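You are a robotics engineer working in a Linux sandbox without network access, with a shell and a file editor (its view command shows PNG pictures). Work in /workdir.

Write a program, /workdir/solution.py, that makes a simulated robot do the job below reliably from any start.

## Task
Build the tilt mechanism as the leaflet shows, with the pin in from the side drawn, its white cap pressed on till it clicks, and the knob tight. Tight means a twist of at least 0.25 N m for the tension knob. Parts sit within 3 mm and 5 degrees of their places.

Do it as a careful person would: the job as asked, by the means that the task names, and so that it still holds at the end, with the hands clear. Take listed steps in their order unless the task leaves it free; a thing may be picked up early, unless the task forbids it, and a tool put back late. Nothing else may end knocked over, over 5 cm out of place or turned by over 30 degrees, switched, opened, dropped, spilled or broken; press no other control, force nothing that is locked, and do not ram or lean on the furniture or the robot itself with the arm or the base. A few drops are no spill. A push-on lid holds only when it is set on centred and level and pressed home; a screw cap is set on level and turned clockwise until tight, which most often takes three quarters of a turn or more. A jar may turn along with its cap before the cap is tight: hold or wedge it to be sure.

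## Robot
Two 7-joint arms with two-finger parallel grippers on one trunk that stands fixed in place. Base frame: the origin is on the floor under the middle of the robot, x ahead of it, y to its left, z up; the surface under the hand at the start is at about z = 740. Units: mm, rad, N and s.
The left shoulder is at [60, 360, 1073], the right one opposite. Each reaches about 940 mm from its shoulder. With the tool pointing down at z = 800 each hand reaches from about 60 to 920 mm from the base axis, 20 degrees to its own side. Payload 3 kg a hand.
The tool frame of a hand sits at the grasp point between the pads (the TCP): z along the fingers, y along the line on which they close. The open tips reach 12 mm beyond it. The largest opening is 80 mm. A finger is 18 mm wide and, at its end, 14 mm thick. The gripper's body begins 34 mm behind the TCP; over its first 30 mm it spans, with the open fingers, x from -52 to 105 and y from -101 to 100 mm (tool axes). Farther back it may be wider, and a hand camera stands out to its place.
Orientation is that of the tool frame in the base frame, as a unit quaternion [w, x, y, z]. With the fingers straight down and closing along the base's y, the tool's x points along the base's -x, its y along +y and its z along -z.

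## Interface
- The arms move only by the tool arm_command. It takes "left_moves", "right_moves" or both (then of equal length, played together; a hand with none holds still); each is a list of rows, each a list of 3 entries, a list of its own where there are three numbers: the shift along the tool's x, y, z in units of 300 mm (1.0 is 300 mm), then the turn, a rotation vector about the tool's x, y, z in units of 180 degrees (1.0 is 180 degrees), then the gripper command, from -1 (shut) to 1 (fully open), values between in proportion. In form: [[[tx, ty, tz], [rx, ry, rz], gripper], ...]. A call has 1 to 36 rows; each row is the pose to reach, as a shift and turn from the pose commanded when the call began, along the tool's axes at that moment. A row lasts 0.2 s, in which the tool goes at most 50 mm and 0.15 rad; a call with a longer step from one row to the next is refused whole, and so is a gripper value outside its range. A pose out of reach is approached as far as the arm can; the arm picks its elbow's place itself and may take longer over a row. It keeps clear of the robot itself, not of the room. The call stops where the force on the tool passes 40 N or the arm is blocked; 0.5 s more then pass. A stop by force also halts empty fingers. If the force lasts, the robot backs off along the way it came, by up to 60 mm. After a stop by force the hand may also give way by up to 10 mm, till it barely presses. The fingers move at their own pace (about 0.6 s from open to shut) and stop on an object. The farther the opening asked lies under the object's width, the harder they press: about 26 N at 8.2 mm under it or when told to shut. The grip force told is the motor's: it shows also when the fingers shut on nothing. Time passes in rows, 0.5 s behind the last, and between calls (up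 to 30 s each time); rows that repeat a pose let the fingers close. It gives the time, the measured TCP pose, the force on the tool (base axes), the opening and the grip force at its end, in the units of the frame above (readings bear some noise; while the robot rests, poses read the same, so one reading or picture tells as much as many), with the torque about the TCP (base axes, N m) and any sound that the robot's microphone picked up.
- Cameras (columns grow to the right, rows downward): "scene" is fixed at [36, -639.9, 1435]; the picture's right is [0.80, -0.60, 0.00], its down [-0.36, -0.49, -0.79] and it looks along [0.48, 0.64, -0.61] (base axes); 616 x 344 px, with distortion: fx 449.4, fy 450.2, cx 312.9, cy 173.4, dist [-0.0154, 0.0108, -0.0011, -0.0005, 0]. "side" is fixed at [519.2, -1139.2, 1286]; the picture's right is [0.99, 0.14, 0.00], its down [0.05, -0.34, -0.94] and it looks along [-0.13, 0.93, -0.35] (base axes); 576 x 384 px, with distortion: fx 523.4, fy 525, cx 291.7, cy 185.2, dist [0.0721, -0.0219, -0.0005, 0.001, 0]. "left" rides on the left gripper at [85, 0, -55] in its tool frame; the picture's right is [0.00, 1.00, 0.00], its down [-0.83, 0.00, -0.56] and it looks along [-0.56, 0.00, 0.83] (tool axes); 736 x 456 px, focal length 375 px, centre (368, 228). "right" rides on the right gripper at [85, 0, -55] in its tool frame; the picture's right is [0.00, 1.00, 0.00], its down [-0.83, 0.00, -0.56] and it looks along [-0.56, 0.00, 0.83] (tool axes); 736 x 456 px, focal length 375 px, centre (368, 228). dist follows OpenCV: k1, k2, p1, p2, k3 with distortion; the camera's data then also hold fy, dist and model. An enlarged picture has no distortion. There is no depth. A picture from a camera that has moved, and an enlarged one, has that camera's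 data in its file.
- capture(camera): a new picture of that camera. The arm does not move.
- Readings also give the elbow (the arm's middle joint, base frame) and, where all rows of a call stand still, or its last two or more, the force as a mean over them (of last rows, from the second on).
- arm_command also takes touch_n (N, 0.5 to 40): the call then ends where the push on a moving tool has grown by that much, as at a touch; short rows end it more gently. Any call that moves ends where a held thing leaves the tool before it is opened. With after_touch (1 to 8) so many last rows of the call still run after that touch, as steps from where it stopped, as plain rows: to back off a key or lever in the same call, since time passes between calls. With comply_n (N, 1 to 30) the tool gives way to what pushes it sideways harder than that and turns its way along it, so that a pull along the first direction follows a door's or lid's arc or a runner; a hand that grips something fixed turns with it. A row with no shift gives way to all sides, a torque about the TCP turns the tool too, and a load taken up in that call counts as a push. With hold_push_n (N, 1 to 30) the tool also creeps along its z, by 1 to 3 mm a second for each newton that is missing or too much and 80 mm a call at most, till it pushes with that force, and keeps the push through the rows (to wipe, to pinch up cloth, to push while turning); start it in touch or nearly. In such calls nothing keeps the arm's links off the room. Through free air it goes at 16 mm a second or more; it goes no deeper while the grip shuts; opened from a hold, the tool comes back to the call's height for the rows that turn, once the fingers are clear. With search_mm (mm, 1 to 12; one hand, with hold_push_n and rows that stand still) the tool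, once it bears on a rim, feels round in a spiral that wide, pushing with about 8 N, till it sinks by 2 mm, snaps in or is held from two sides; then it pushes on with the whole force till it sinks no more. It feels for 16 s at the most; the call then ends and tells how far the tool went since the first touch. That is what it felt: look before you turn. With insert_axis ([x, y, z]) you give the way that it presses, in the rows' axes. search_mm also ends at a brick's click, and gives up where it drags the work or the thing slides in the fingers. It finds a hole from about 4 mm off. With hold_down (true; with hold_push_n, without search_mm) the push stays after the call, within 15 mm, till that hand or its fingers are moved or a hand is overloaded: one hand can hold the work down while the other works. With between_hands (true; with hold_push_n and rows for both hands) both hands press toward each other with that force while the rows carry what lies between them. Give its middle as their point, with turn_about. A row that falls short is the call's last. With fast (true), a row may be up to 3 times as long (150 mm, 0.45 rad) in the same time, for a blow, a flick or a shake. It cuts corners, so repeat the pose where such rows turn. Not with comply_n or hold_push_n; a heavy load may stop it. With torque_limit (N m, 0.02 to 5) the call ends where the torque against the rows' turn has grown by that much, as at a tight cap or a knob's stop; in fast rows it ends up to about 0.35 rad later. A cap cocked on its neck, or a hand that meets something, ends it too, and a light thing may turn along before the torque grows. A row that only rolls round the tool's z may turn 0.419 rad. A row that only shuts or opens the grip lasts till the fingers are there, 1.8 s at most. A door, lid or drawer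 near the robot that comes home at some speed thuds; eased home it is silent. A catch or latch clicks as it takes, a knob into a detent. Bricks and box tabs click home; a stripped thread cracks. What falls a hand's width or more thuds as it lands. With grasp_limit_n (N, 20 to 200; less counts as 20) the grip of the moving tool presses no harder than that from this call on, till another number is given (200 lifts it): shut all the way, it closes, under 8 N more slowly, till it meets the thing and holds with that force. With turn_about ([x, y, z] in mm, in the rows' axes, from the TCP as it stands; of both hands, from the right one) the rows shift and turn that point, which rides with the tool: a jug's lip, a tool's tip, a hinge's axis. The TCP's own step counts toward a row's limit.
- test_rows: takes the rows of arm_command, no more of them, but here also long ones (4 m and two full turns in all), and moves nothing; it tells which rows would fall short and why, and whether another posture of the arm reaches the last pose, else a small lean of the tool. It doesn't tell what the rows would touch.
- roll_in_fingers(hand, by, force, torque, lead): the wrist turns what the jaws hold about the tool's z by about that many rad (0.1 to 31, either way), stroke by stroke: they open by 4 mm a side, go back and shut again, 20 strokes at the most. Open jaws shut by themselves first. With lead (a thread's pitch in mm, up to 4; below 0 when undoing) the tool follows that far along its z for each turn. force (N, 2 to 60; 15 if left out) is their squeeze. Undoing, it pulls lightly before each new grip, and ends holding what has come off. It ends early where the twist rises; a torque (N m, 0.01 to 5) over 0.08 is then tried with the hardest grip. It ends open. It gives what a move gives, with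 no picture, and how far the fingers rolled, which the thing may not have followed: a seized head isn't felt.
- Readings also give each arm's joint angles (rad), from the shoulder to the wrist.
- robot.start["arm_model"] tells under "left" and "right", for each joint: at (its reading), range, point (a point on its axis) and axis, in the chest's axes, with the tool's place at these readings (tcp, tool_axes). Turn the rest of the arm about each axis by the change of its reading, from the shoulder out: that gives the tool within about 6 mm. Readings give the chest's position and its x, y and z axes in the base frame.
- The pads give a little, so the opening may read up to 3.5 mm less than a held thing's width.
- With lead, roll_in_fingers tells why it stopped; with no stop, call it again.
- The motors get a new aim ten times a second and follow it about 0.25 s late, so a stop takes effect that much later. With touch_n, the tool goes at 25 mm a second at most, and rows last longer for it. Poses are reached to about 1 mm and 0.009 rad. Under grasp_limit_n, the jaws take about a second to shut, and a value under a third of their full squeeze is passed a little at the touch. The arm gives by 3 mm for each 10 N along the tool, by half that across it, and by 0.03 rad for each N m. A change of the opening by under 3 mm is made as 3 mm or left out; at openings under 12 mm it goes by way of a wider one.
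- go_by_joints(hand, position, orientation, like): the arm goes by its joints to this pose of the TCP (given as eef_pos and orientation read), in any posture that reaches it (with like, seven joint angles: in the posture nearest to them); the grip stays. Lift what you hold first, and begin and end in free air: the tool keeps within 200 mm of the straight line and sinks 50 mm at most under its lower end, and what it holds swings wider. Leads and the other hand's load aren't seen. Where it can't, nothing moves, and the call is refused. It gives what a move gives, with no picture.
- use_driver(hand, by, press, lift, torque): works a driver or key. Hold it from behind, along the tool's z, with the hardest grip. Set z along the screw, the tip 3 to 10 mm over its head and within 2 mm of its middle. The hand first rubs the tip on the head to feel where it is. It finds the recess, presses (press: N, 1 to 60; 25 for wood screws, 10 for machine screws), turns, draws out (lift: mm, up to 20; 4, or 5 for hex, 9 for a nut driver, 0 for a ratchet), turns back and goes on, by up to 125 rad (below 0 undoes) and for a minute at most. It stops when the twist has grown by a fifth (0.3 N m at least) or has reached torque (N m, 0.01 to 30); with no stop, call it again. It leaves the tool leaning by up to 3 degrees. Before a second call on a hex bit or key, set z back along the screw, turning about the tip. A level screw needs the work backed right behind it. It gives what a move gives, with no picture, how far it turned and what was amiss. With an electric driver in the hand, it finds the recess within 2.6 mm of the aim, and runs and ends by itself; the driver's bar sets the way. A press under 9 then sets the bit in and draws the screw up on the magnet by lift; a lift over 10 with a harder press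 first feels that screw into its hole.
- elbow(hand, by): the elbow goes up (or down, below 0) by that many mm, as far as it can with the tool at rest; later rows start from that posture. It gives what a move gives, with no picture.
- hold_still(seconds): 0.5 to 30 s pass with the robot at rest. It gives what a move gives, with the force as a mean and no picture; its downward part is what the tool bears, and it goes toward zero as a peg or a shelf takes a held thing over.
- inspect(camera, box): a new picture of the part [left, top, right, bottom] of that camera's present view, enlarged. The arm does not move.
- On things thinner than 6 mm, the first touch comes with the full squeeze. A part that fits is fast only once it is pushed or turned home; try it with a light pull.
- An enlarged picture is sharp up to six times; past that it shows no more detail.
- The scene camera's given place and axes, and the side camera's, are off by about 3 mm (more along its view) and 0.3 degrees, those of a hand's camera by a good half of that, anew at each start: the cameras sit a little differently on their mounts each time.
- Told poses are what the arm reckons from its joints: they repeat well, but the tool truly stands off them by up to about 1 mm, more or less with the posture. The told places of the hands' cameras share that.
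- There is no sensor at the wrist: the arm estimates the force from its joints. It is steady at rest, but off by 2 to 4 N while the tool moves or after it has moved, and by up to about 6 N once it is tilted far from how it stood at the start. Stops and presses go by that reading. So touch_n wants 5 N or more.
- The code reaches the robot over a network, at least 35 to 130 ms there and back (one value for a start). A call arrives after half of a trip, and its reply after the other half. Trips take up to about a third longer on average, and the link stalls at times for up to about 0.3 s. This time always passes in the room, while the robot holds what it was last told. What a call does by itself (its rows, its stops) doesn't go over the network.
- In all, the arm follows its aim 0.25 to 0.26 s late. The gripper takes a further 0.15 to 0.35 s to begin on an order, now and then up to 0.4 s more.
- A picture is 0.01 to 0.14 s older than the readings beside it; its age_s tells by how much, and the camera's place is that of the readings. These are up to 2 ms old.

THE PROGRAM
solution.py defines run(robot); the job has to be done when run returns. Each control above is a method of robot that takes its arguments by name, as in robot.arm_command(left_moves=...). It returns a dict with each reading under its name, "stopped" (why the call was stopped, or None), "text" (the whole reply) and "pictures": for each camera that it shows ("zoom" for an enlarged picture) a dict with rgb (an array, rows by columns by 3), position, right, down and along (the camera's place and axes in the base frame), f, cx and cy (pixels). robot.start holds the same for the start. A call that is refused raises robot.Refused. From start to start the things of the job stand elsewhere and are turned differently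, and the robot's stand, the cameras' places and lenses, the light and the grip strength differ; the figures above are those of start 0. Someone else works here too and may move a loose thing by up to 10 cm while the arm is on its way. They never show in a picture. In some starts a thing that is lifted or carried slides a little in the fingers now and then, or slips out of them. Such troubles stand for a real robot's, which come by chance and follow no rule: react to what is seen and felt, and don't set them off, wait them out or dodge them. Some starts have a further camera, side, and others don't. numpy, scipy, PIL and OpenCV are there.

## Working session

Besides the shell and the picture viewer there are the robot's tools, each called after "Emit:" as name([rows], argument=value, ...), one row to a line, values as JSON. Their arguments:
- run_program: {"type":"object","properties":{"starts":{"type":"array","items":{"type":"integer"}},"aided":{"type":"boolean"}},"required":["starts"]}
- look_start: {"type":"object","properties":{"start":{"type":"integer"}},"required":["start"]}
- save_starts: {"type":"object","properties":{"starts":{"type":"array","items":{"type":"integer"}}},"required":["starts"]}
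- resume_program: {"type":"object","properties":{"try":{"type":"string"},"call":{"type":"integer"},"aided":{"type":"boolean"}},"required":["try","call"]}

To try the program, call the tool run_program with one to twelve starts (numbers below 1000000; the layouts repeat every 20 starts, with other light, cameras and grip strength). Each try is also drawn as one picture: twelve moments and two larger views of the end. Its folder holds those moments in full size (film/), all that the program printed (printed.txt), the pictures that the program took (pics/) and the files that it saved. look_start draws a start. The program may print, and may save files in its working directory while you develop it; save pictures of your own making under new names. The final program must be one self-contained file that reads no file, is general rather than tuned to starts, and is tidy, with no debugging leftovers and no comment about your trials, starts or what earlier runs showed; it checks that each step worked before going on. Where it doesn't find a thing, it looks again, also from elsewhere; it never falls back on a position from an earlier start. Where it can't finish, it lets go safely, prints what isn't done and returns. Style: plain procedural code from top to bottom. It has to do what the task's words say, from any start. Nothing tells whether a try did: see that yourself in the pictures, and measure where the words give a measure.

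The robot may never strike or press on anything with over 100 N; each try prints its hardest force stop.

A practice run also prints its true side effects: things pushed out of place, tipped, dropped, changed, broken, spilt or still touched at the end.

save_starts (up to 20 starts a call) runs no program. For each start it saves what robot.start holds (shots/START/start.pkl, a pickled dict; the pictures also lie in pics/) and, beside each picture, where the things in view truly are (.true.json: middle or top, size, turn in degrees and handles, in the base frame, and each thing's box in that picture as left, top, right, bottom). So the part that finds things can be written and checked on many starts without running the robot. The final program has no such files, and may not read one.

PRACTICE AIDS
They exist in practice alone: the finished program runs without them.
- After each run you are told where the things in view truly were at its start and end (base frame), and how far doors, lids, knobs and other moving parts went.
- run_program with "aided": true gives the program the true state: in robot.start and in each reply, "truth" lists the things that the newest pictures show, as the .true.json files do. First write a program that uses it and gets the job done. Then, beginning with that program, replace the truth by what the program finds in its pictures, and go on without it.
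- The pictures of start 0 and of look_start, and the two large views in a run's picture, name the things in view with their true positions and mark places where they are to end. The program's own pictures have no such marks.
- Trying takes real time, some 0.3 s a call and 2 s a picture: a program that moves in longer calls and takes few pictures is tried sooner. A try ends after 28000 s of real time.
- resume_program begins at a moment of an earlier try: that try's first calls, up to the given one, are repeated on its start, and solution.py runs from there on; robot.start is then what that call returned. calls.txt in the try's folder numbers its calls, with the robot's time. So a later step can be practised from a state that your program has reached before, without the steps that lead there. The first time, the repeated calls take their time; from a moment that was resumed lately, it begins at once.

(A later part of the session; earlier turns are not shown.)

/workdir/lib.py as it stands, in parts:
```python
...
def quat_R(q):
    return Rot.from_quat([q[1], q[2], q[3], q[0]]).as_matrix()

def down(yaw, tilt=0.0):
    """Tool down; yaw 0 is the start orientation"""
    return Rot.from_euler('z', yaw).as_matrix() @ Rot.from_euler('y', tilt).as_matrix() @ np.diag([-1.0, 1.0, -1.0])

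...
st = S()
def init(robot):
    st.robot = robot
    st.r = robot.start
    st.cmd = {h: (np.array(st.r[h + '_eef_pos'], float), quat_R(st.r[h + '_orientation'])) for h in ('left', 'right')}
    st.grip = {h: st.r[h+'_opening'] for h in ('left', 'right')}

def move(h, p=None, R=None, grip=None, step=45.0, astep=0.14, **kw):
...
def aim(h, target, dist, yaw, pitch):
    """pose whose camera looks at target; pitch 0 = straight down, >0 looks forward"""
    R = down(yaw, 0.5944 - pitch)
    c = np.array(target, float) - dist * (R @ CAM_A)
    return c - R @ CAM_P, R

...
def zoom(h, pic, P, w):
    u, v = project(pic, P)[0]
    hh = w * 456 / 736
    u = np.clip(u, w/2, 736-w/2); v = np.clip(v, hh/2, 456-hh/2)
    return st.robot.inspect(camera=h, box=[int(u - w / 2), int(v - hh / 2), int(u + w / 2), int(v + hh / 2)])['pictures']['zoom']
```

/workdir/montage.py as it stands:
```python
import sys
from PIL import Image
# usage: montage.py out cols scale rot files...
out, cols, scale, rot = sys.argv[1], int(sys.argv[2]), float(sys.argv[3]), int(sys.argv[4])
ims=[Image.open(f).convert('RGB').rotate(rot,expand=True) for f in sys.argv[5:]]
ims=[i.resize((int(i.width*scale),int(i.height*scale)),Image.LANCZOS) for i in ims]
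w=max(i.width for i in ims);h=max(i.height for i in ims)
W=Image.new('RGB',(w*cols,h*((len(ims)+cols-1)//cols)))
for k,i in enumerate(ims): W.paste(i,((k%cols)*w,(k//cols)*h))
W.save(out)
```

View /tmp/m.png

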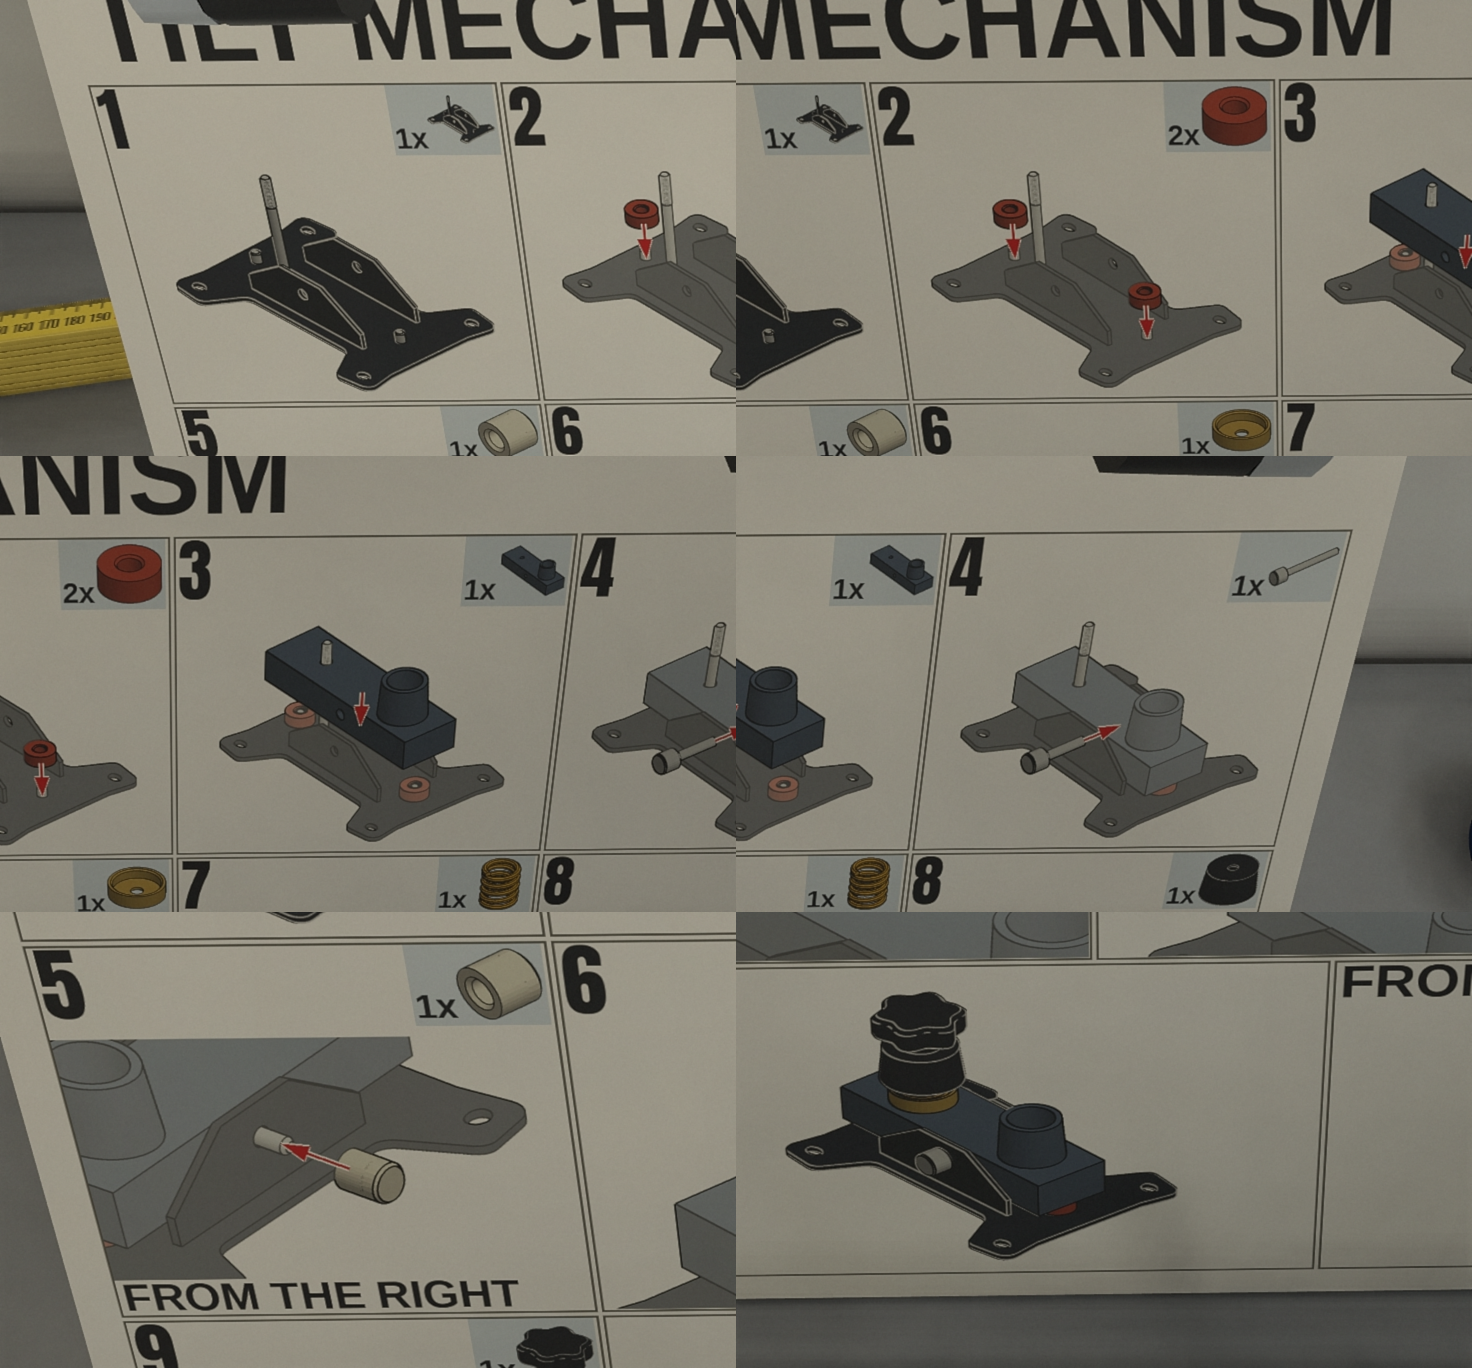

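View /tmp/m2.png

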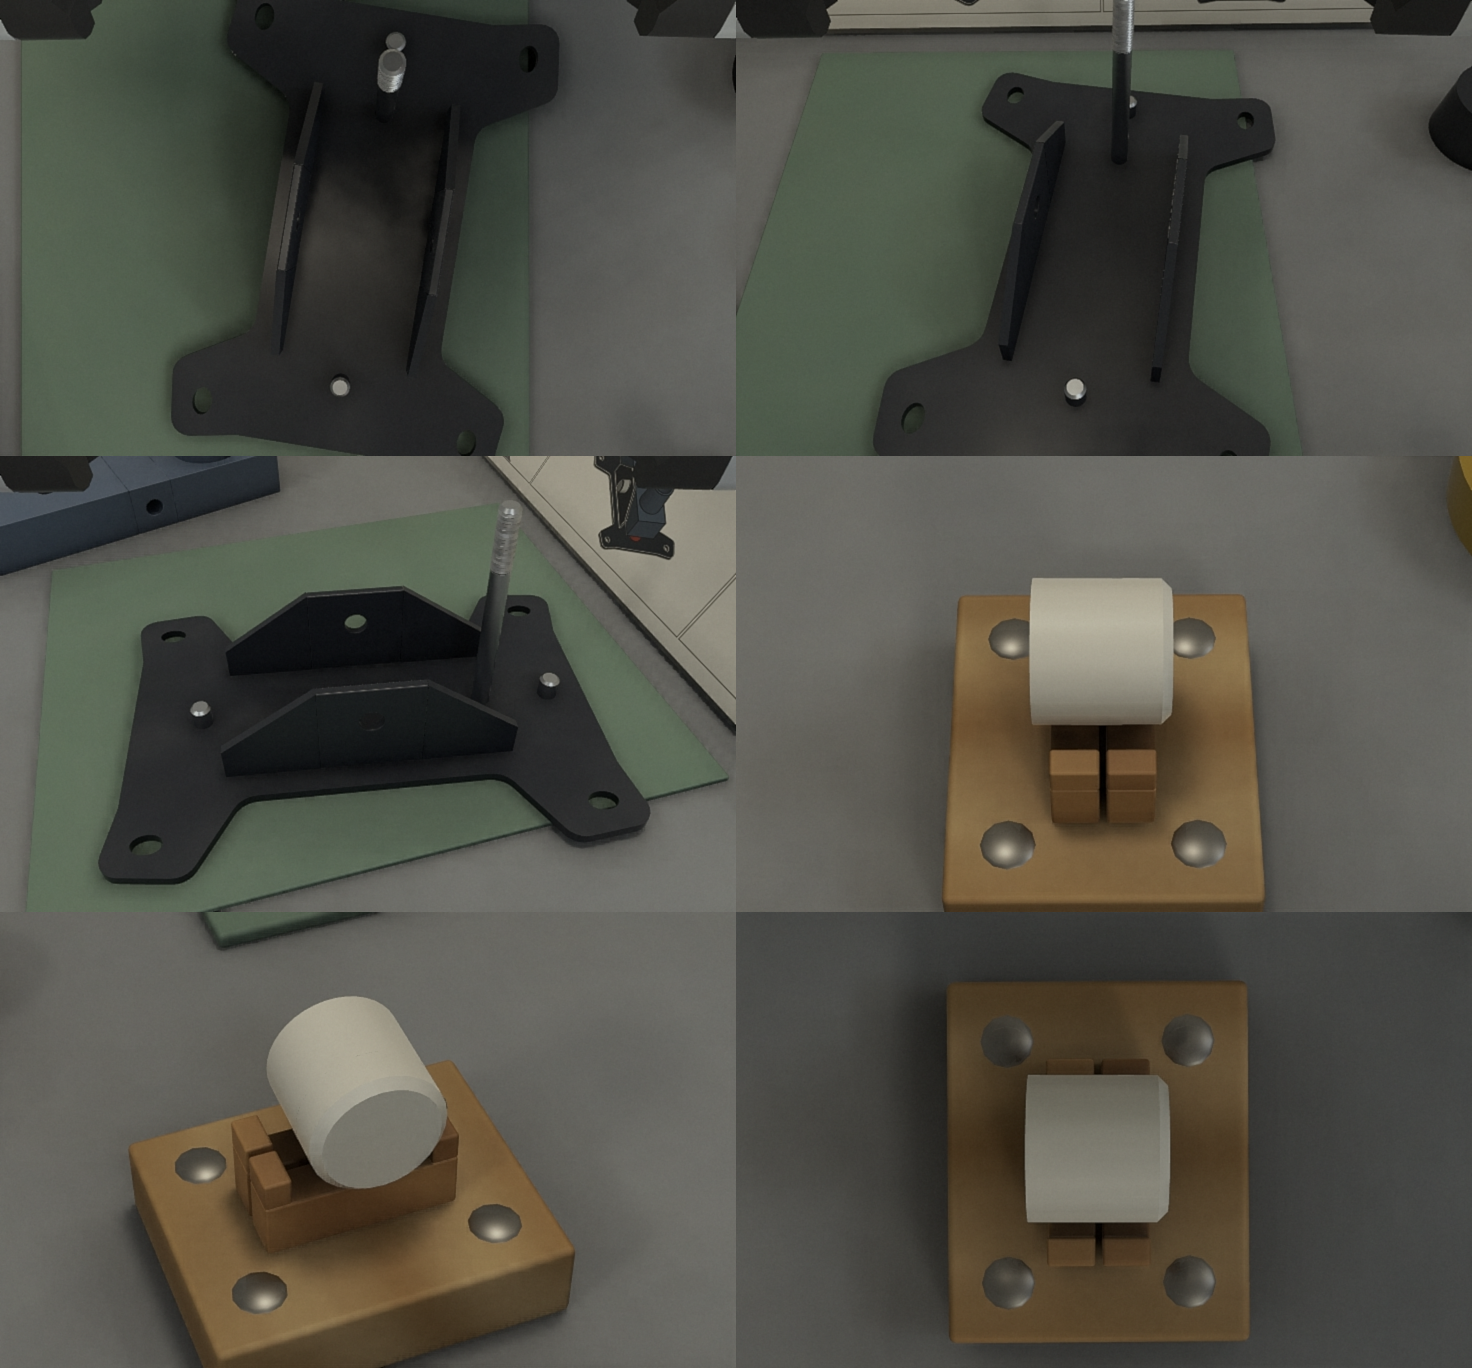

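View /tmp/m3.png

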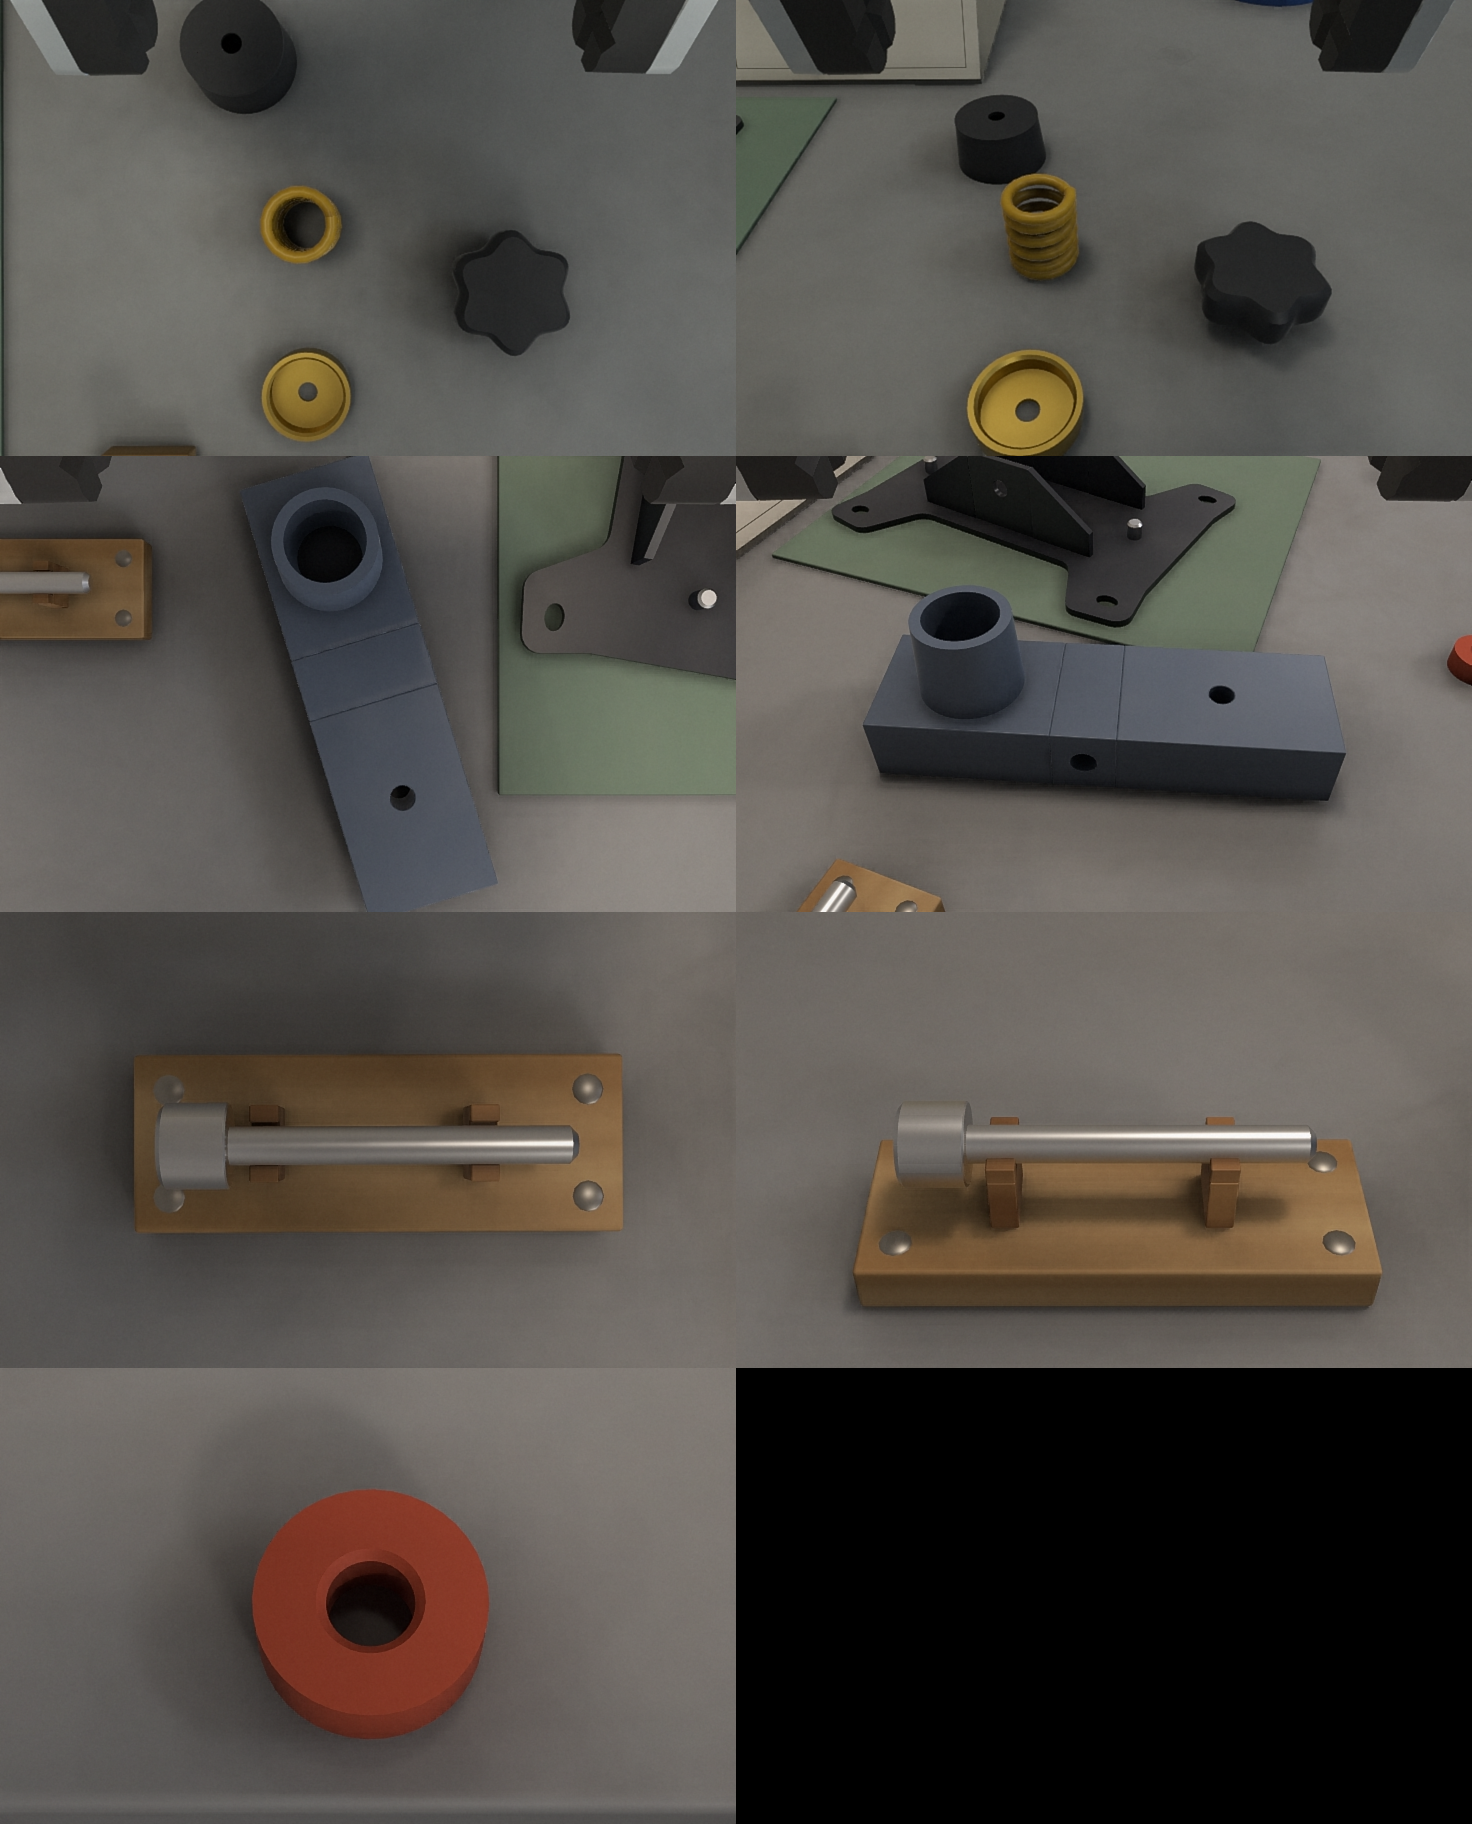

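```bash
cd /workdir
python3 -c "
import pickle,numpy as np
from lib import *
for s in range(20):
    d=pickle.load(open(f'shots/{s}/start.pkl','rb'))
    o=[]
    for h in ('left','right'):
        p=d['pictures'][h];R=quat_R(d[h+'_orientation'])
        o+= [np.round(d[h+'_eef_pos']), np.round(R.T@(np.array(p['position'])-d[h+'_eef_pos']),1), np.round(R.T@p['along'],3), p['f'],p['rgb'].shape[:2]]
    print(s,*o, d['pictures']['scene']['position'], d['chest position'])
"
cat > body.py <<'E'
def run(robot):
    init(robot)
    print(robot.start['truth'])
    move('left', [450, 130, 1000], down(0))
    def view(h, t, d, yaw, pitch, w=None):
        r = move(h, *aim(h, t, d, yaw, pitch))
        print(r['stopped'])
        pic = robot.capture(camera=h)['pictures'][h]
        print(st.r['left_eef_pos'], st.r['left_orientation'], st.r['left_opening'])
        if w: zoom(h, pic, t, w)
    view('right', [450, 130, 1050], 380, np.pi/2, 1.5, 400)
    move('left', None, down(np.pi/2))
    view('right', [450, 130, 1050], 380, np.pi/2, 1.5, 400)
    move('left', None, down(0))
    move('left', None, down(-np.pi/2), grip=24)
    view('right', [450, 130, 1050], 380, np.pi/2, 1.5, 400)
    move('left', None, down(0, 0))
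    pic = robot.capture(camera='right')['pictures']['right']
    zoom('right', pic, [450,130,1010], 130)
    pic = robot.capture(camera='left')
    move('left', None, down(np.pi/2))
    zoom('right', pic['pictures']['left'] and robot.capture(camera='right')['pictures']['right'], [450,130,1010], 130)
    move('left', None, down(np.pi/2, 1.3))
    pic = robot.capture(camera='right')['pictures']['right']
    print(st.r['left_eef_pos'], st.r['left_orientation'], st.r['left_opening'])
    zoom('right', pic, [450,130,1010], 400)
E
cat lib.py body.py > solution.py
```

```text
0 [ 647.  250. 1102.] [ 85.5  -0.  -55.5] [-0.562 -0.001  0.827] 374.8 (456, 736) [ 608. -236. 1089.] [ 84.8   0.2 -54.8] [-0.562  0.     0.827] 374.8 (456, 736) [  36.  -639.9 1435. ] [-0.1, -0.0, 1073.0]
1 [ 470.  363. 1100.] [ 84.2  -0.4 -56. ] [-0.563  0.001  0.826] 374.8 (456, 736) [ 548.  -28. 1110.] [ 85.6  -0.2 -54.5] [-0.562  0.002  0.827] 374.8 (456, 736) [ 210.6 -646.8 1358.5] [0.1, -0.1, 1073.0]
2 [ 511.  392. 1088.] [ 84.6   0.5 -56. ] [-0.563 -0.001  0.827] 374.8 (456, 736) [ 583. -127. 1042.] [ 84.9  -0.5 -54.7] [-0.563 -0.001  0.826] 374.8 (456, 736) [ 301.5 -578.7 1456.7] [-0.2, 0.1, 1073.0]
3 [ 521.  356. 1100.] [ 85.   -0.6 -56. ] [-0.563 -0.001  0.826] 374.8 (456, 736) [ 559. -188. 1042.] [ 85.5   0.2 -54.5] [-0.563 -0.001  0.826] 374.8 (456, 736) [   50.6 -1201.9  1782.8] [0.0, 0.0, 1073.0]
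4 [ 514.  474. 1063.] [ 85.4   0.3 -55.8] [-0.561 -0.     0.828] 374.8 (456, 736) [ 614. -128. 1114.] [ 84.6  -0.3 -55. ] [-0.561 -0.     0.828] 374.8 (456, 736) [ 330.  -662.  1359.5] [-0.1, 0.2, 1073.1]
5 [ 443.  364. 1025.] [ 85.6   0.2 -56.3] [-0.563  0.     0.827] 374.8 (456, 736) [ 566. -111. 1120.] [ 84.8   0.1 -54.7] [-0.563  0.     0.827] 374.8 (456, 736) [ 173.9 -606.1 1457.5] [0.0, -0.0, 1073.1]
6 [ 542.  110. 1047.] [ 85.3   0.6 -55.7] [-0.563 -0.     0.827] 374.8 (456, 736) [ 536. -361. 1102.] [ 84.7  -0.1 -54.4] [-0.563 -0.     0.826] 374.8 (456, 736) [  60.3 -697.3 1439.2] [-0.1, 0.1, 1073.0]
7 [ 450.  251. 1055.] [ 84.    0.1 -55.9] [-0.563 -0.002  0.827] 374.8 (456, 736) [ 405.  -60. 1069.] [ 85.6  -0.  -54.5] [-0.563 -0.001  0.826] 374.8 (456, 736) [ 312.5 -636.  1414.1] [0.0, 0.1, 1073.1]
8 [ 451.  246. 1091.] [ 85.3   0.6 -56.1] [-0.562  0.     0.827] 374.8 (456, 736) [ 539. -199. 1093.] [ 84.6   0.3 -54.7] [-0.562  0.002  0.827] 374.8 (456, 736) [ 176.9 -691.2 1451.2] [-0.1, 0.1, 1073.0]
9 [ 489.  281. 1116.] [ 85.9   0.  -56.1] [-0.563  0.001  0.826] 374.8 (456, 736) [ 527. -135. 1121.] [ 84.7   0.3 -54.8] [-0.563  0.001  0.827] 374.8 (456, 736) [ 927.2  537.4 1574.1] [-0.1, 0.0, 1073.2]
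10 [ 541.  337. 1066.] [ 84.9  -0.6 -56. ] [-0.562 -0.     0.827] 374.8 (456, 736) [ 407.  -52. 1077.] [ 85.4   0.2 -54.6] [-0.562  0.     0.828] 374.8 (456, 736) [ 358.5 -546.3 1463.1] [0.2, 0.1, 1073.0]
11 [ 490.  212. 1089.] [ 84.6   0.3 -55.8] [-0.562 -0.002  0.827] 374.8 (456, 736) [ 511. -192. 1109.] [ 84.7  -0.3 -54.9] [-0.562 -0.002  0.827] 374.8 (456, 736) [  10.4 -624.4 1431.2] [-0.1, -0.0, 1073.0]
12 [ 488.  255. 1083.] [ 84.4  -0.3 -55.9] [-0.561 -0.     0.828] 374.8 (456, 736) [ 537.  -98. 1094.] [ 85.4  -0.4 -54.5] [-0.56  -0.001  0.828] 374.8 (456, 736) [ 442.  -722.2 1453. ] [0.2, -0.0, 1073.0]
13 [ 614.  293. 1067.] [ 84.5  -0.2 -56.1] [-0.563  0.001  0.827] 374.8 (456, 736) [ 635. -238. 1038.] [ 85.3  -0.2 -54.3] [-0.563  0.001  0.826] 374.8 (456, 736) [ 472.5 -730.6 1457.1] [0.0, 0.1, 1073.2]
14 [ 557.  327. 1068.] [ 85.6   0.3 -56.5] [-0.561  0.001  0.828] 374.8 (456, 736) [ 665. -162. 1026.] [ 84.7  -0.2 -54.5] [-0.562  0.     0.827] 374.8 (456, 736) [ 908.1  476.6 1671.5] [0.1, -0.1, 1072.9]
15 [ 506.  250. 1026.] [ 85.4   0.7 -55.7] [-0.564  0.     0.826] 374.8 (456, 736) [ 572. -158. 1050.] [ 84.5  -0.4 -54.6] [-0.563  0.     0.827] 374.8 (456, 736) [ 535.4 -999.2 1574.2] [0.0, -0.1, 1072.9]
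16 [ 557.  196. 1081.] [ 85.6   0.  -56.1] [-0.564 -0.001  0.826] 374.8 (456, 736) [ 577. -312. 1049.] [ 84.5   0.2 -54.8] [-0.563 -0.001  0.826] 374.8 (456, 736) [  119.2 -1066.9  1619.1] [0.1, -0.1, 1073.1]
17 [ 572.  329. 1064.] [ 85.1  -0.3 -55.6] [-0.562 -0.     0.827] 374.8 (456, 736) [ 562. -116. 1018.] [ 85.5   0.3 -54.6] [-0.562 -0.     0.827] 374.8 (456, 736) [ 977.9 -574.1 1890.7] [0.1, 0.0, 1073.1]
18 [ 546.  377. 1022.] [ 84.6  -0.1 -56.2] [-0.563  0.     0.827] 374.8 (456, 736) [ 638.  -23. 1113.] [ 85.4  -0.3 -54.6] [-0.563  0.001  0.826] 374.8 (456, 736) [ 360.4 -618.6 1385.4] [-0.0, 0.1, 1073.2]
19 [ 474.  353. 1106.] [ 85.4  -0.6 -55.9] [-0.562 -0.     0.827] 374.8 (456, 736) [ 680. -111. 1096.] [ 85.5   0.2 -54.5] [-0.562 -0.     0.827] 374.8 (456, 736) [ 302.7 -910.  1580.9] [-0.0, -0.1, 1072.9]
```

Emit:
run_program(starts=[3], aided=true)

```text
start 3: the program ran to its end; ended at 25 s after 23 calls; force stops 0; side effects: none; picture: runs/004_start3/film.png
truly, at the start (base frame, mm): seat plate middle [585.0, 72.0, 791.0], turned -1.0 degrees; rubber stop middle [474.0, 87.0, 745.0], turned -68.0 degrees; rubber stop middle [499.0, 256.0, 745.0], turned 161.0 degrees; rocker housing middle [713.0, 360.0, 770.0], turned -150.0 degrees; pivot pin middle [594.0, 352.0, 770.0], turned 0.0 degrees; spring cup middle [594.0, -132.0, 745.0], turned -74.0 degrees; tilt spring middle [688.0, -101.0, 760.0], turned 147.0 degrees; spring cover middle [718.0, -166.0, 753.0], turned 88.0 degrees; pin cap middle [507.0, -140.0, 769.0], turned 180.0 degrees; tension knob middle [585.0, -239.0, 754.0], turned 11.0 degrees
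truly, at the end (base frame, mm): seat plate middle [585.0, 72.0, 791.0], turned -1.0 degrees; rubber stop middle [474.0, 87.0, 745.0], turned -68.0 degrees; rubber stop middle [499.0, 256.0, 745.0], turned 161.0 degrees; rocker housing middle [713.0, 360.0, 770.0], turned -150.0 degrees; pivot pin middle [594.0, 352.0, 770.0], turned 0.0 degrees; spring cup middle [594.0, -132.0, 745.0], turned -74.0 degrees; tilt spring middle [688.0, -101.0, 760.0], turned 147.0 degrees; spring cover middle [718.0, -166.0, 753.0], turned 88.0 degrees; pin cap middle [507.0, -140.0, 769.0], turned 180.0 degrees; tension knob middle [585.0, -239.0, 754.0], turned 11.0 degrees
[{'name': 'seat plate', 'centre': [585.0, 72.0, 791.0], 'size': [144.0, 200.0, 96.0], 'yaw': -1.0, 'tilt': 0, 'foot_top_z': [743.0, 839.0]}, {'name': 'rubber stop', 'centre': [474.0, 87.0, 745.0], 'size': [24.0, 24.0, 10.0], 'yaw': -68.0, 'tilt': 0, 'foot_top_z': [740.0, 750.0]}, {'name': 'rubber stop', 'centre': [499.0, 256.0, 745.0], 'size': [24.0, 24.0, 10.0], 'yaw': 161.0, 'tilt': 0, 'foot_top_z': [740.0, 750.0]}, {'name': 'rocker housing', 'centre': [713.0, 360.0, 770.0], 'size': [51.0, 172.0, 60.0], 'yaw': -150.0, 'tilt': 0, 'foot_top_z': [740.0, 800.0]}, {'name': 'pivot pin', 'centre': [594.0, 352.0, 770.0], 'size': [18.0, 18.0, 86.0], 'yaw': 0.0, 'tilt': 90, 'foot_top_z': [760.0, 780.0]}, {'name': 'spring cup', 'centre': [594.0, -132.0, 745.0], 'size': [40.0, 40.0, 11.0], 'yaw': -74.0, 'tilt': 0, 'foot_top_z': [740.0, 751.0]}, {'name': 'tilt spring', 'centre': [688.0, -101.0, 760.0], 'size': [32.0, 32.0, 40.0], 'yaw': 147.0, 'tilt': 0, 'foot_top_z': [740.0, 780.0]}, {'name': 'spring cover', 'centre': [718.0, -166.0, 753.0], 'size': [49.0, 49.0, 27.0], 'yaw': 88.0, 'tilt': 0, 'foot_top_z': [740.0, 767.0]},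 {'name': 'pin cap', 'centre': [507.0, -140.0, 769.0], 'size': [18.0, 18.0, 17.0], 'yaw': 180.0, 'tilt': 90, 'foot_top_z': [758.0, 779.0]}, {'name': 'tension knob', 'centre': [585.0, -239.0, 754.0], 'size': [46.0, 53.0, 28.0], 'yaw': 11.0, 'tilt': 0, 'foot_top_z': [740.0, 768.0]}]
None
[449.5, 130.0, 1000.0] [0.0, 0.0, 1.0, 0.0] 80.0
None
[449.7, 130.1, 999.3] [0.0, -0.707, 0.707, 0.002] 80.0
None
[450.0, 129.5, 999.6] [-0.002, 0.707, 0.707, -0.001] 23.8
[450.0, 129.5, 1000.7] [-0.427, -0.562, 0.565, -0.428] 23.8
```

```bash
cd /workdir; ls runs/004_start3/pics/*.png | xargs -n1 basename | tr '\n' ' '; Z=($(ls runs/004_start3/pics/*zoom*.png)); python3 montage.py /tmp/m.png 2 1 180 ${Z[@]} $(ls runs/004_start3/pics/*left.png | tail -1) $(ls runs/004_start3/pics/*right.png | head -2 | tail -1)
```

```text
000_left.png 000_right.png 000_scene.png 000_side.png 004_right.png 005_zoom.png 008_right.png 009_zoom.png 014_right.png 015_zoom.png 018_right.png 019_zoom.png 020_left.png 022_right.png 023_zoom.png 026_right.png 027_zoom.png 
```

View /tmp/m.png

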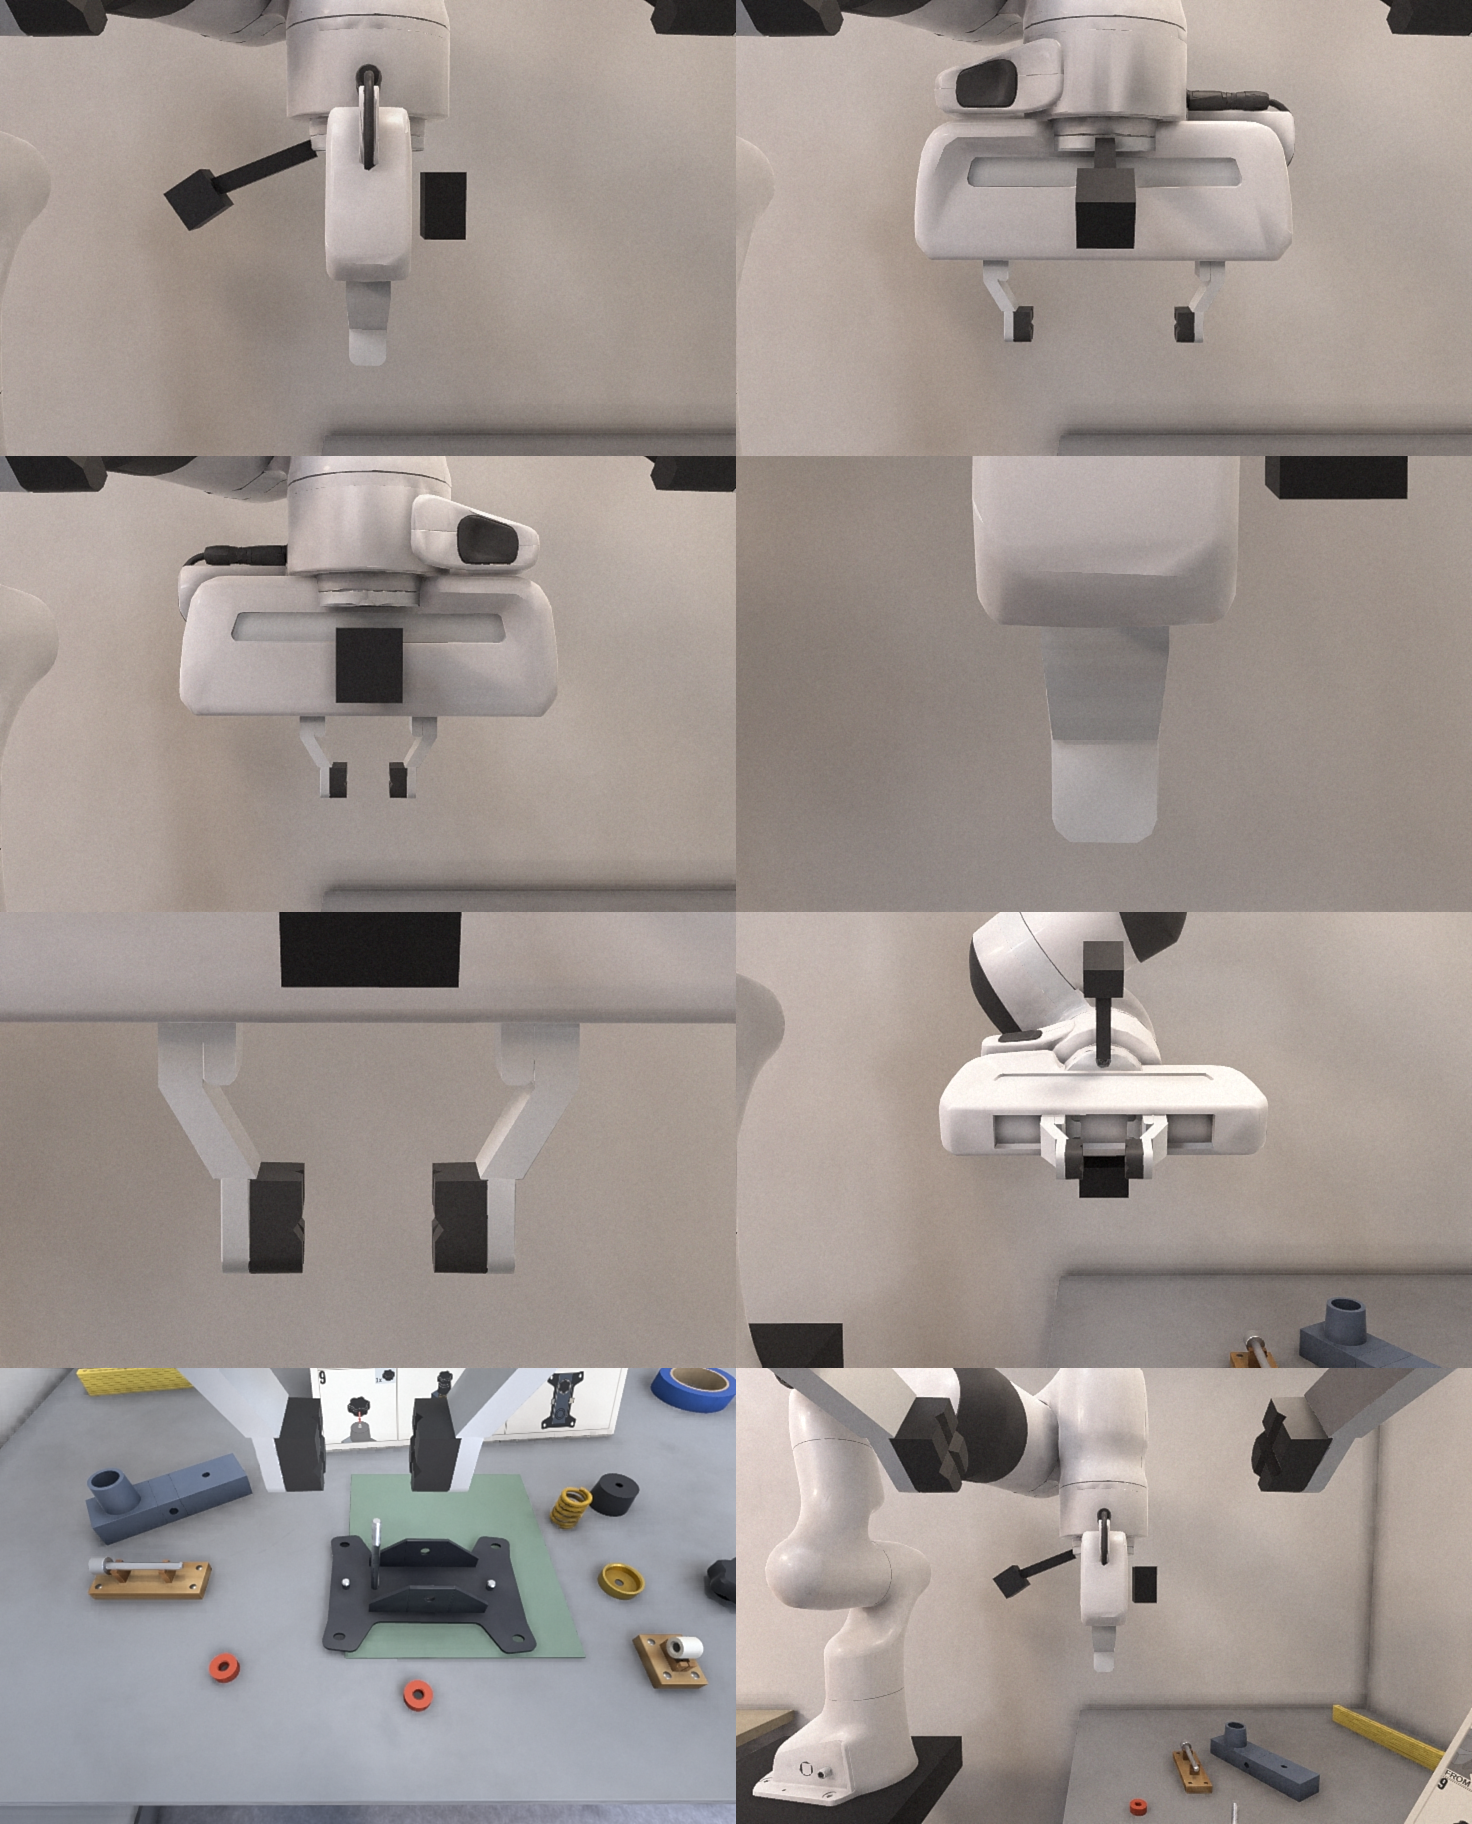

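```bash
cd /workdir; df -h . | tail -1; cat runs/004_start3/pics/005_zoom.json
cat > body.py <<'E'
def run(robot):
    init(robot)
    def view(h, t, d, yaw, pitch, *zs):
        r = move(h, *aim(h, t, d, yaw, pitch))
        if r['stopped']: print(r['stopped'])
        pic = robot.capture(camera=h)['pictures'][h]
        for p, w in zs:
            zoom(h, pic, t if p is None else p, w)
    P = [585, 72, 765]
    move('right', [450, -400, 1050])
    view('left', [640, 60, 745], 420, 0, 0, (None, 330))
    view('left', P, 270, 0, 0, (None, 400), ([585,140,760],200), ([585,0,760],200))
    view('left', P, 270, -np.pi/2, 0, (None, 500))
    view('left', P, 270, 0, 0.7, (None, 400))
    view('left', P, 240, 0, 1.3, (None, 400), ([585,130,790],250), ([585,72,770],130))
    view('left', P, 300, -np.pi/4, 0.8, (None, 400))
    view('left', P, 280, -np.pi/2, 0.9, (None, 400))
    H = [713, 360, 765]
    view('left', H, 270, -0.5, 0, (None, 400))
    view('left', H, 270, 0.3, 0.7, (None, 400))
    view('left', H, 270, -0.6, 0.9, (None, 400))
    view('left', H, 270, 0.52, 1.15, (None, 320))
    view('left', [594,352,770], 200, 0, 0, (None, 260))
    view('left', [594,352,770], 200, 0, 1.3, (None, 260))
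    view('left', [594,352,770], 200, -1.2, 0.9, (None, 200))
    view('left', [499,256,745], 200, 0, 0, (None, 124))
    view('left', [499,256,745], 200, -0.5, 1.1, (None, 124))
    move('left', [450, 400, 1050], down(0))
    for t in ([507,-140,769], [594,-132,745], [688,-101,760], [718,-166,753], [585,-239,754]):
        view('right', t, 200, 0, 0, (None, 180))
        view('right', t, 200, 0.5, 0.7, (None, 180))
        view('right', t, 200, 0.9, 1.15, (None, 180))
    move('right', [450, -300, 950], down(0))
    view('right', [585,-239,754], 200, 0.9, 1.35, (None, 180))
    move('right', [450, -300, 950], down(0))
    view('right', [507,-140,769], 180, -1.2, 0.9, (None, 124))
    move('right', [450, -300, 1000], down(0))
    view('right', P, 270, 0.3, 0, (None, 400))
    view('right', P, 280, 1.2, 0.7, (None, 400))
E
cat lib.py body.py > solution.py
```

```text
/dev/vda        252G  1.5G   80G   2% /
{"position": [449.5, -249.2, 1076.3], "right": [-1.0, 0.0025, -0.0031], "down": [-0.0029, 0.0688, 0.9977], "along": [0.0026, 0.9977, -0.0688], "f": 689.1, "cx": 368.0, "cy": 229.8, "age_s": 0.041}
```

Emit:
run_program(starts=[3], aided=true)

```text
start 3: the program ran to its end; ended at 104 s after 114 calls; force stops 2, the hardest at 40 N; side effects: none; picture: runs/005_start3/film.png
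truly, at the start (base frame, mm): seat plate middle [585.0, 72.0, 791.0], turned -1.0 degrees; rubber stop middle [474.0, 87.0, 745.0], turned -68.0 degrees; rubber stop middle [499.0, 256.0, 745.0], turned 161.0 degrees; rocker housing middle [713.0, 360.0, 770.0], turned -150.0 degrees; pivot pin middle [594.0, 352.0, 770.0], turned 0.0 degrees; spring cup middle [594.0, -132.0, 745.0], turned -74.0 degrees; tilt spring middle [688.0, -101.0, 760.0], turned 147.0 degrees; spring cover middle [718.0, -166.0, 753.0], turned 88.0 degrees; pin cap middle [507.0, -140.0, 769.0], turned 180.0 degrees; tension knob middle [585.0, -239.0, 754.0], turned 11.0 degrees
truly, at the end (base frame, mm): seat plate middle [585.0, 72.0, 791.0], turned -1.0 degrees; rubber stop middle [474.0, 87.0, 745.0], turned -68.0 degrees; rubber stop middle [499.0, 256.0, 745.0], turned 161.0 degrees; rocker housing middle [713.0, 360.0, 770.0], turned -150.0 degrees; pivot pin middle [594.0, 352.0, 770.0], turned 0.0 degrees; spring cup middle [594.0, -132.0, 745.0], turned -74.0 degrees; tilt spring middle [688.0, -101.0, 760.0], turned 147.0 degrees; spring cover middle [718.0, -166.0, 753.0], turned 88.0 degrees; pin cap middle [507.0, -140.0, 769.0], turned 180.0 degrees; tension knob middle [585.0, -239.0, 754.0], turned 11.0 degrees; leaflet middle [932.0, -4.0, 873.0], turned -85.0 degrees
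stopped in row 8 (left hand): the force on the tool passed its limit at 40 N (the readings are from after the stop); the commanded pose is now the measured one
stopped in row 9 (right hand): the force on the tool passed its limit at 40 N (the readings are from after the stop); the commanded pose is now the measured one
```

```bash
cd /workdir; ls runs/005_start3/pics/*zoom.png | xargs -n1 basename | cut -c1-3 | tr '\n' ' '
```

```text
004 008 009 010 013 017 020 021 022 026 029 032 036 039 043 046 049 053 056 060 064 068 071 075 078 081 085 088 092 095 099 102 106 109 112 117 122 127 130 
```

```bash
cd /workdir; Z=($(ls runs/005_start3/pics/*zoom*.png)); python3 montage.py /tmp/m.png 4 0.6 180 ${Z[@]:0:20}; python3 montage.py /tmp/m2.png 4 0.6 180 ${Z[@]:20:20}; for f in runs/005_start3/pics/*zoom.json; do echo -n "$(basename $f | cut -c1-3) "; python3 -c "import json;d=json.load(open('$f'));print(d['position'],d['along'],d['f'])"; done
```

```text
004 [620.0, 85.6, 1165.8] [0.0575, -0.0003, -0.9984] 835.9
008 [572.2, 98.3, 1033.7] [0.0575, -0.0007, -0.9984] 689.1
009 [572.1, 98.2, 1033.8] [0.058, -0.0007, -0.9984] 1378.2
010 [572.1, 98.1, 1033.8] [0.0582, -0.0007, -0.9983] 1378.2
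013 [572.2, 97.3, 1033.9] [0.0531, -0.0033, -0.9986] 551.3
017 [401.4, 97.9, 960.7] [0.688, -0.0029, -0.7258] 689.1
020 [352.1, 97.4, 816.0] [0.9774, 0.0015, -0.2116] 689.1
021 [352.2, 97.6, 815.9] [0.9774, 0.0016, -0.2116] 1102.6
022 [352.1, 97.5, 815.9] [0.9774, 0.0014, -0.2116] 2121.8
026 [424.2, 250.9, 963.9] [0.543, -0.5125, -0.6653] 689.6
029 [577.6, 317.0, 937.3] [0.0316, -0.7863, -0.6171] 689.1
032 [700.8, 385.7, 1040.9] [0.0543, -0.0037, -0.9986] 689.1
036 [537.9, 334.2, 968.0] [0.6589, 0.1873, -0.7285] 689.1
039 [531.7, 505.2, 929.0] [0.6798, -0.4447, -0.5832] 689.1
043 [495.0, 262.3, 869.4] [0.8137, 0.4553, -0.3614] 862.0
046 [505.1, 294.6, 900.2] [0.7139, 0.3098, -0.6281] 1060.9
049 [480.5, 287.7, 754.3] [0.9253, 0.377, 0.0412] 1060.9
053 [536.2, 497.5, 897.1] [0.2873, -0.7263, -0.6245] 1378.2
056 [497.6, 254.8, 945.4] [0.0079, 0.0048, -1.0] 2219.5
060 [341.7, 341.1, 836.1] [0.7847, -0.4252, -0.4511] 2219.5
064 [506.4, -139.9, 968.3] [0.0011, -0.0041, -1.0] 1532.4
068 [393.5, -202.2, 922.5] [0.5654, 0.3068, -0.7657] 1525.9
071 [392.6, -283.5, 850.5] [0.5674, 0.716, -0.4068] 1525.9
075 [593.5, -132.7, 944.4] [0.0011, -0.0002, -1.0] 1525.9
078 [480.3, -193.9, 897.8] [0.5666, 0.3094, -0.7636] 1532.4
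081 [479.3, -275.8, 826.7] [0.5708, 0.7144, -0.4048] 1532.4
085 [665.9, -113.8, 953.1] [0.0824, 0.0345, -0.996] 1532.4
088 [560.9, -180.6, 894.7] [0.6074, 0.3713, -0.7023] 1532.4
092 [571.0, -257.5, 821.6] [0.5573, 0.7587, -0.3373] 1525.9
095 [690.4, -182.5, 942.1] [0.1275, 0.0716, -0.9892] 1525.9
099 [590.7, -250.5, 878.0] [0.6217, 0.4086, -0.6682] 1532.4
102 [607.7, -326.6, 802.3] [0.5396, 0.7907, -0.2894] 1532.4
106 [565.5, -266.6, 921.7] [0.1287, 0.0668, -0.9895] 1532.4
109 [466.2, -334.9, 857.2] [0.6243, 0.4083, -0.6659] 1525.9
112 [483.1, -411.0, 782.6] [0.5409, 0.7882, -0.2934] 1525.9
117 [472.7, -417.5, 752.1] [0.5736, 0.8083, -0.1324] 1525.9
122 [455.0, -7.8, 880.5] [0.2857, -0.7334, -0.6169] 2219.5
127 [565.3, 43.6, 1038.3] [0.0544, 0.0085, -0.9985] 689.6
130 [498.9, -122.6, 978.0] [0.2899, 0.6002, -0.7455] 689.1
```

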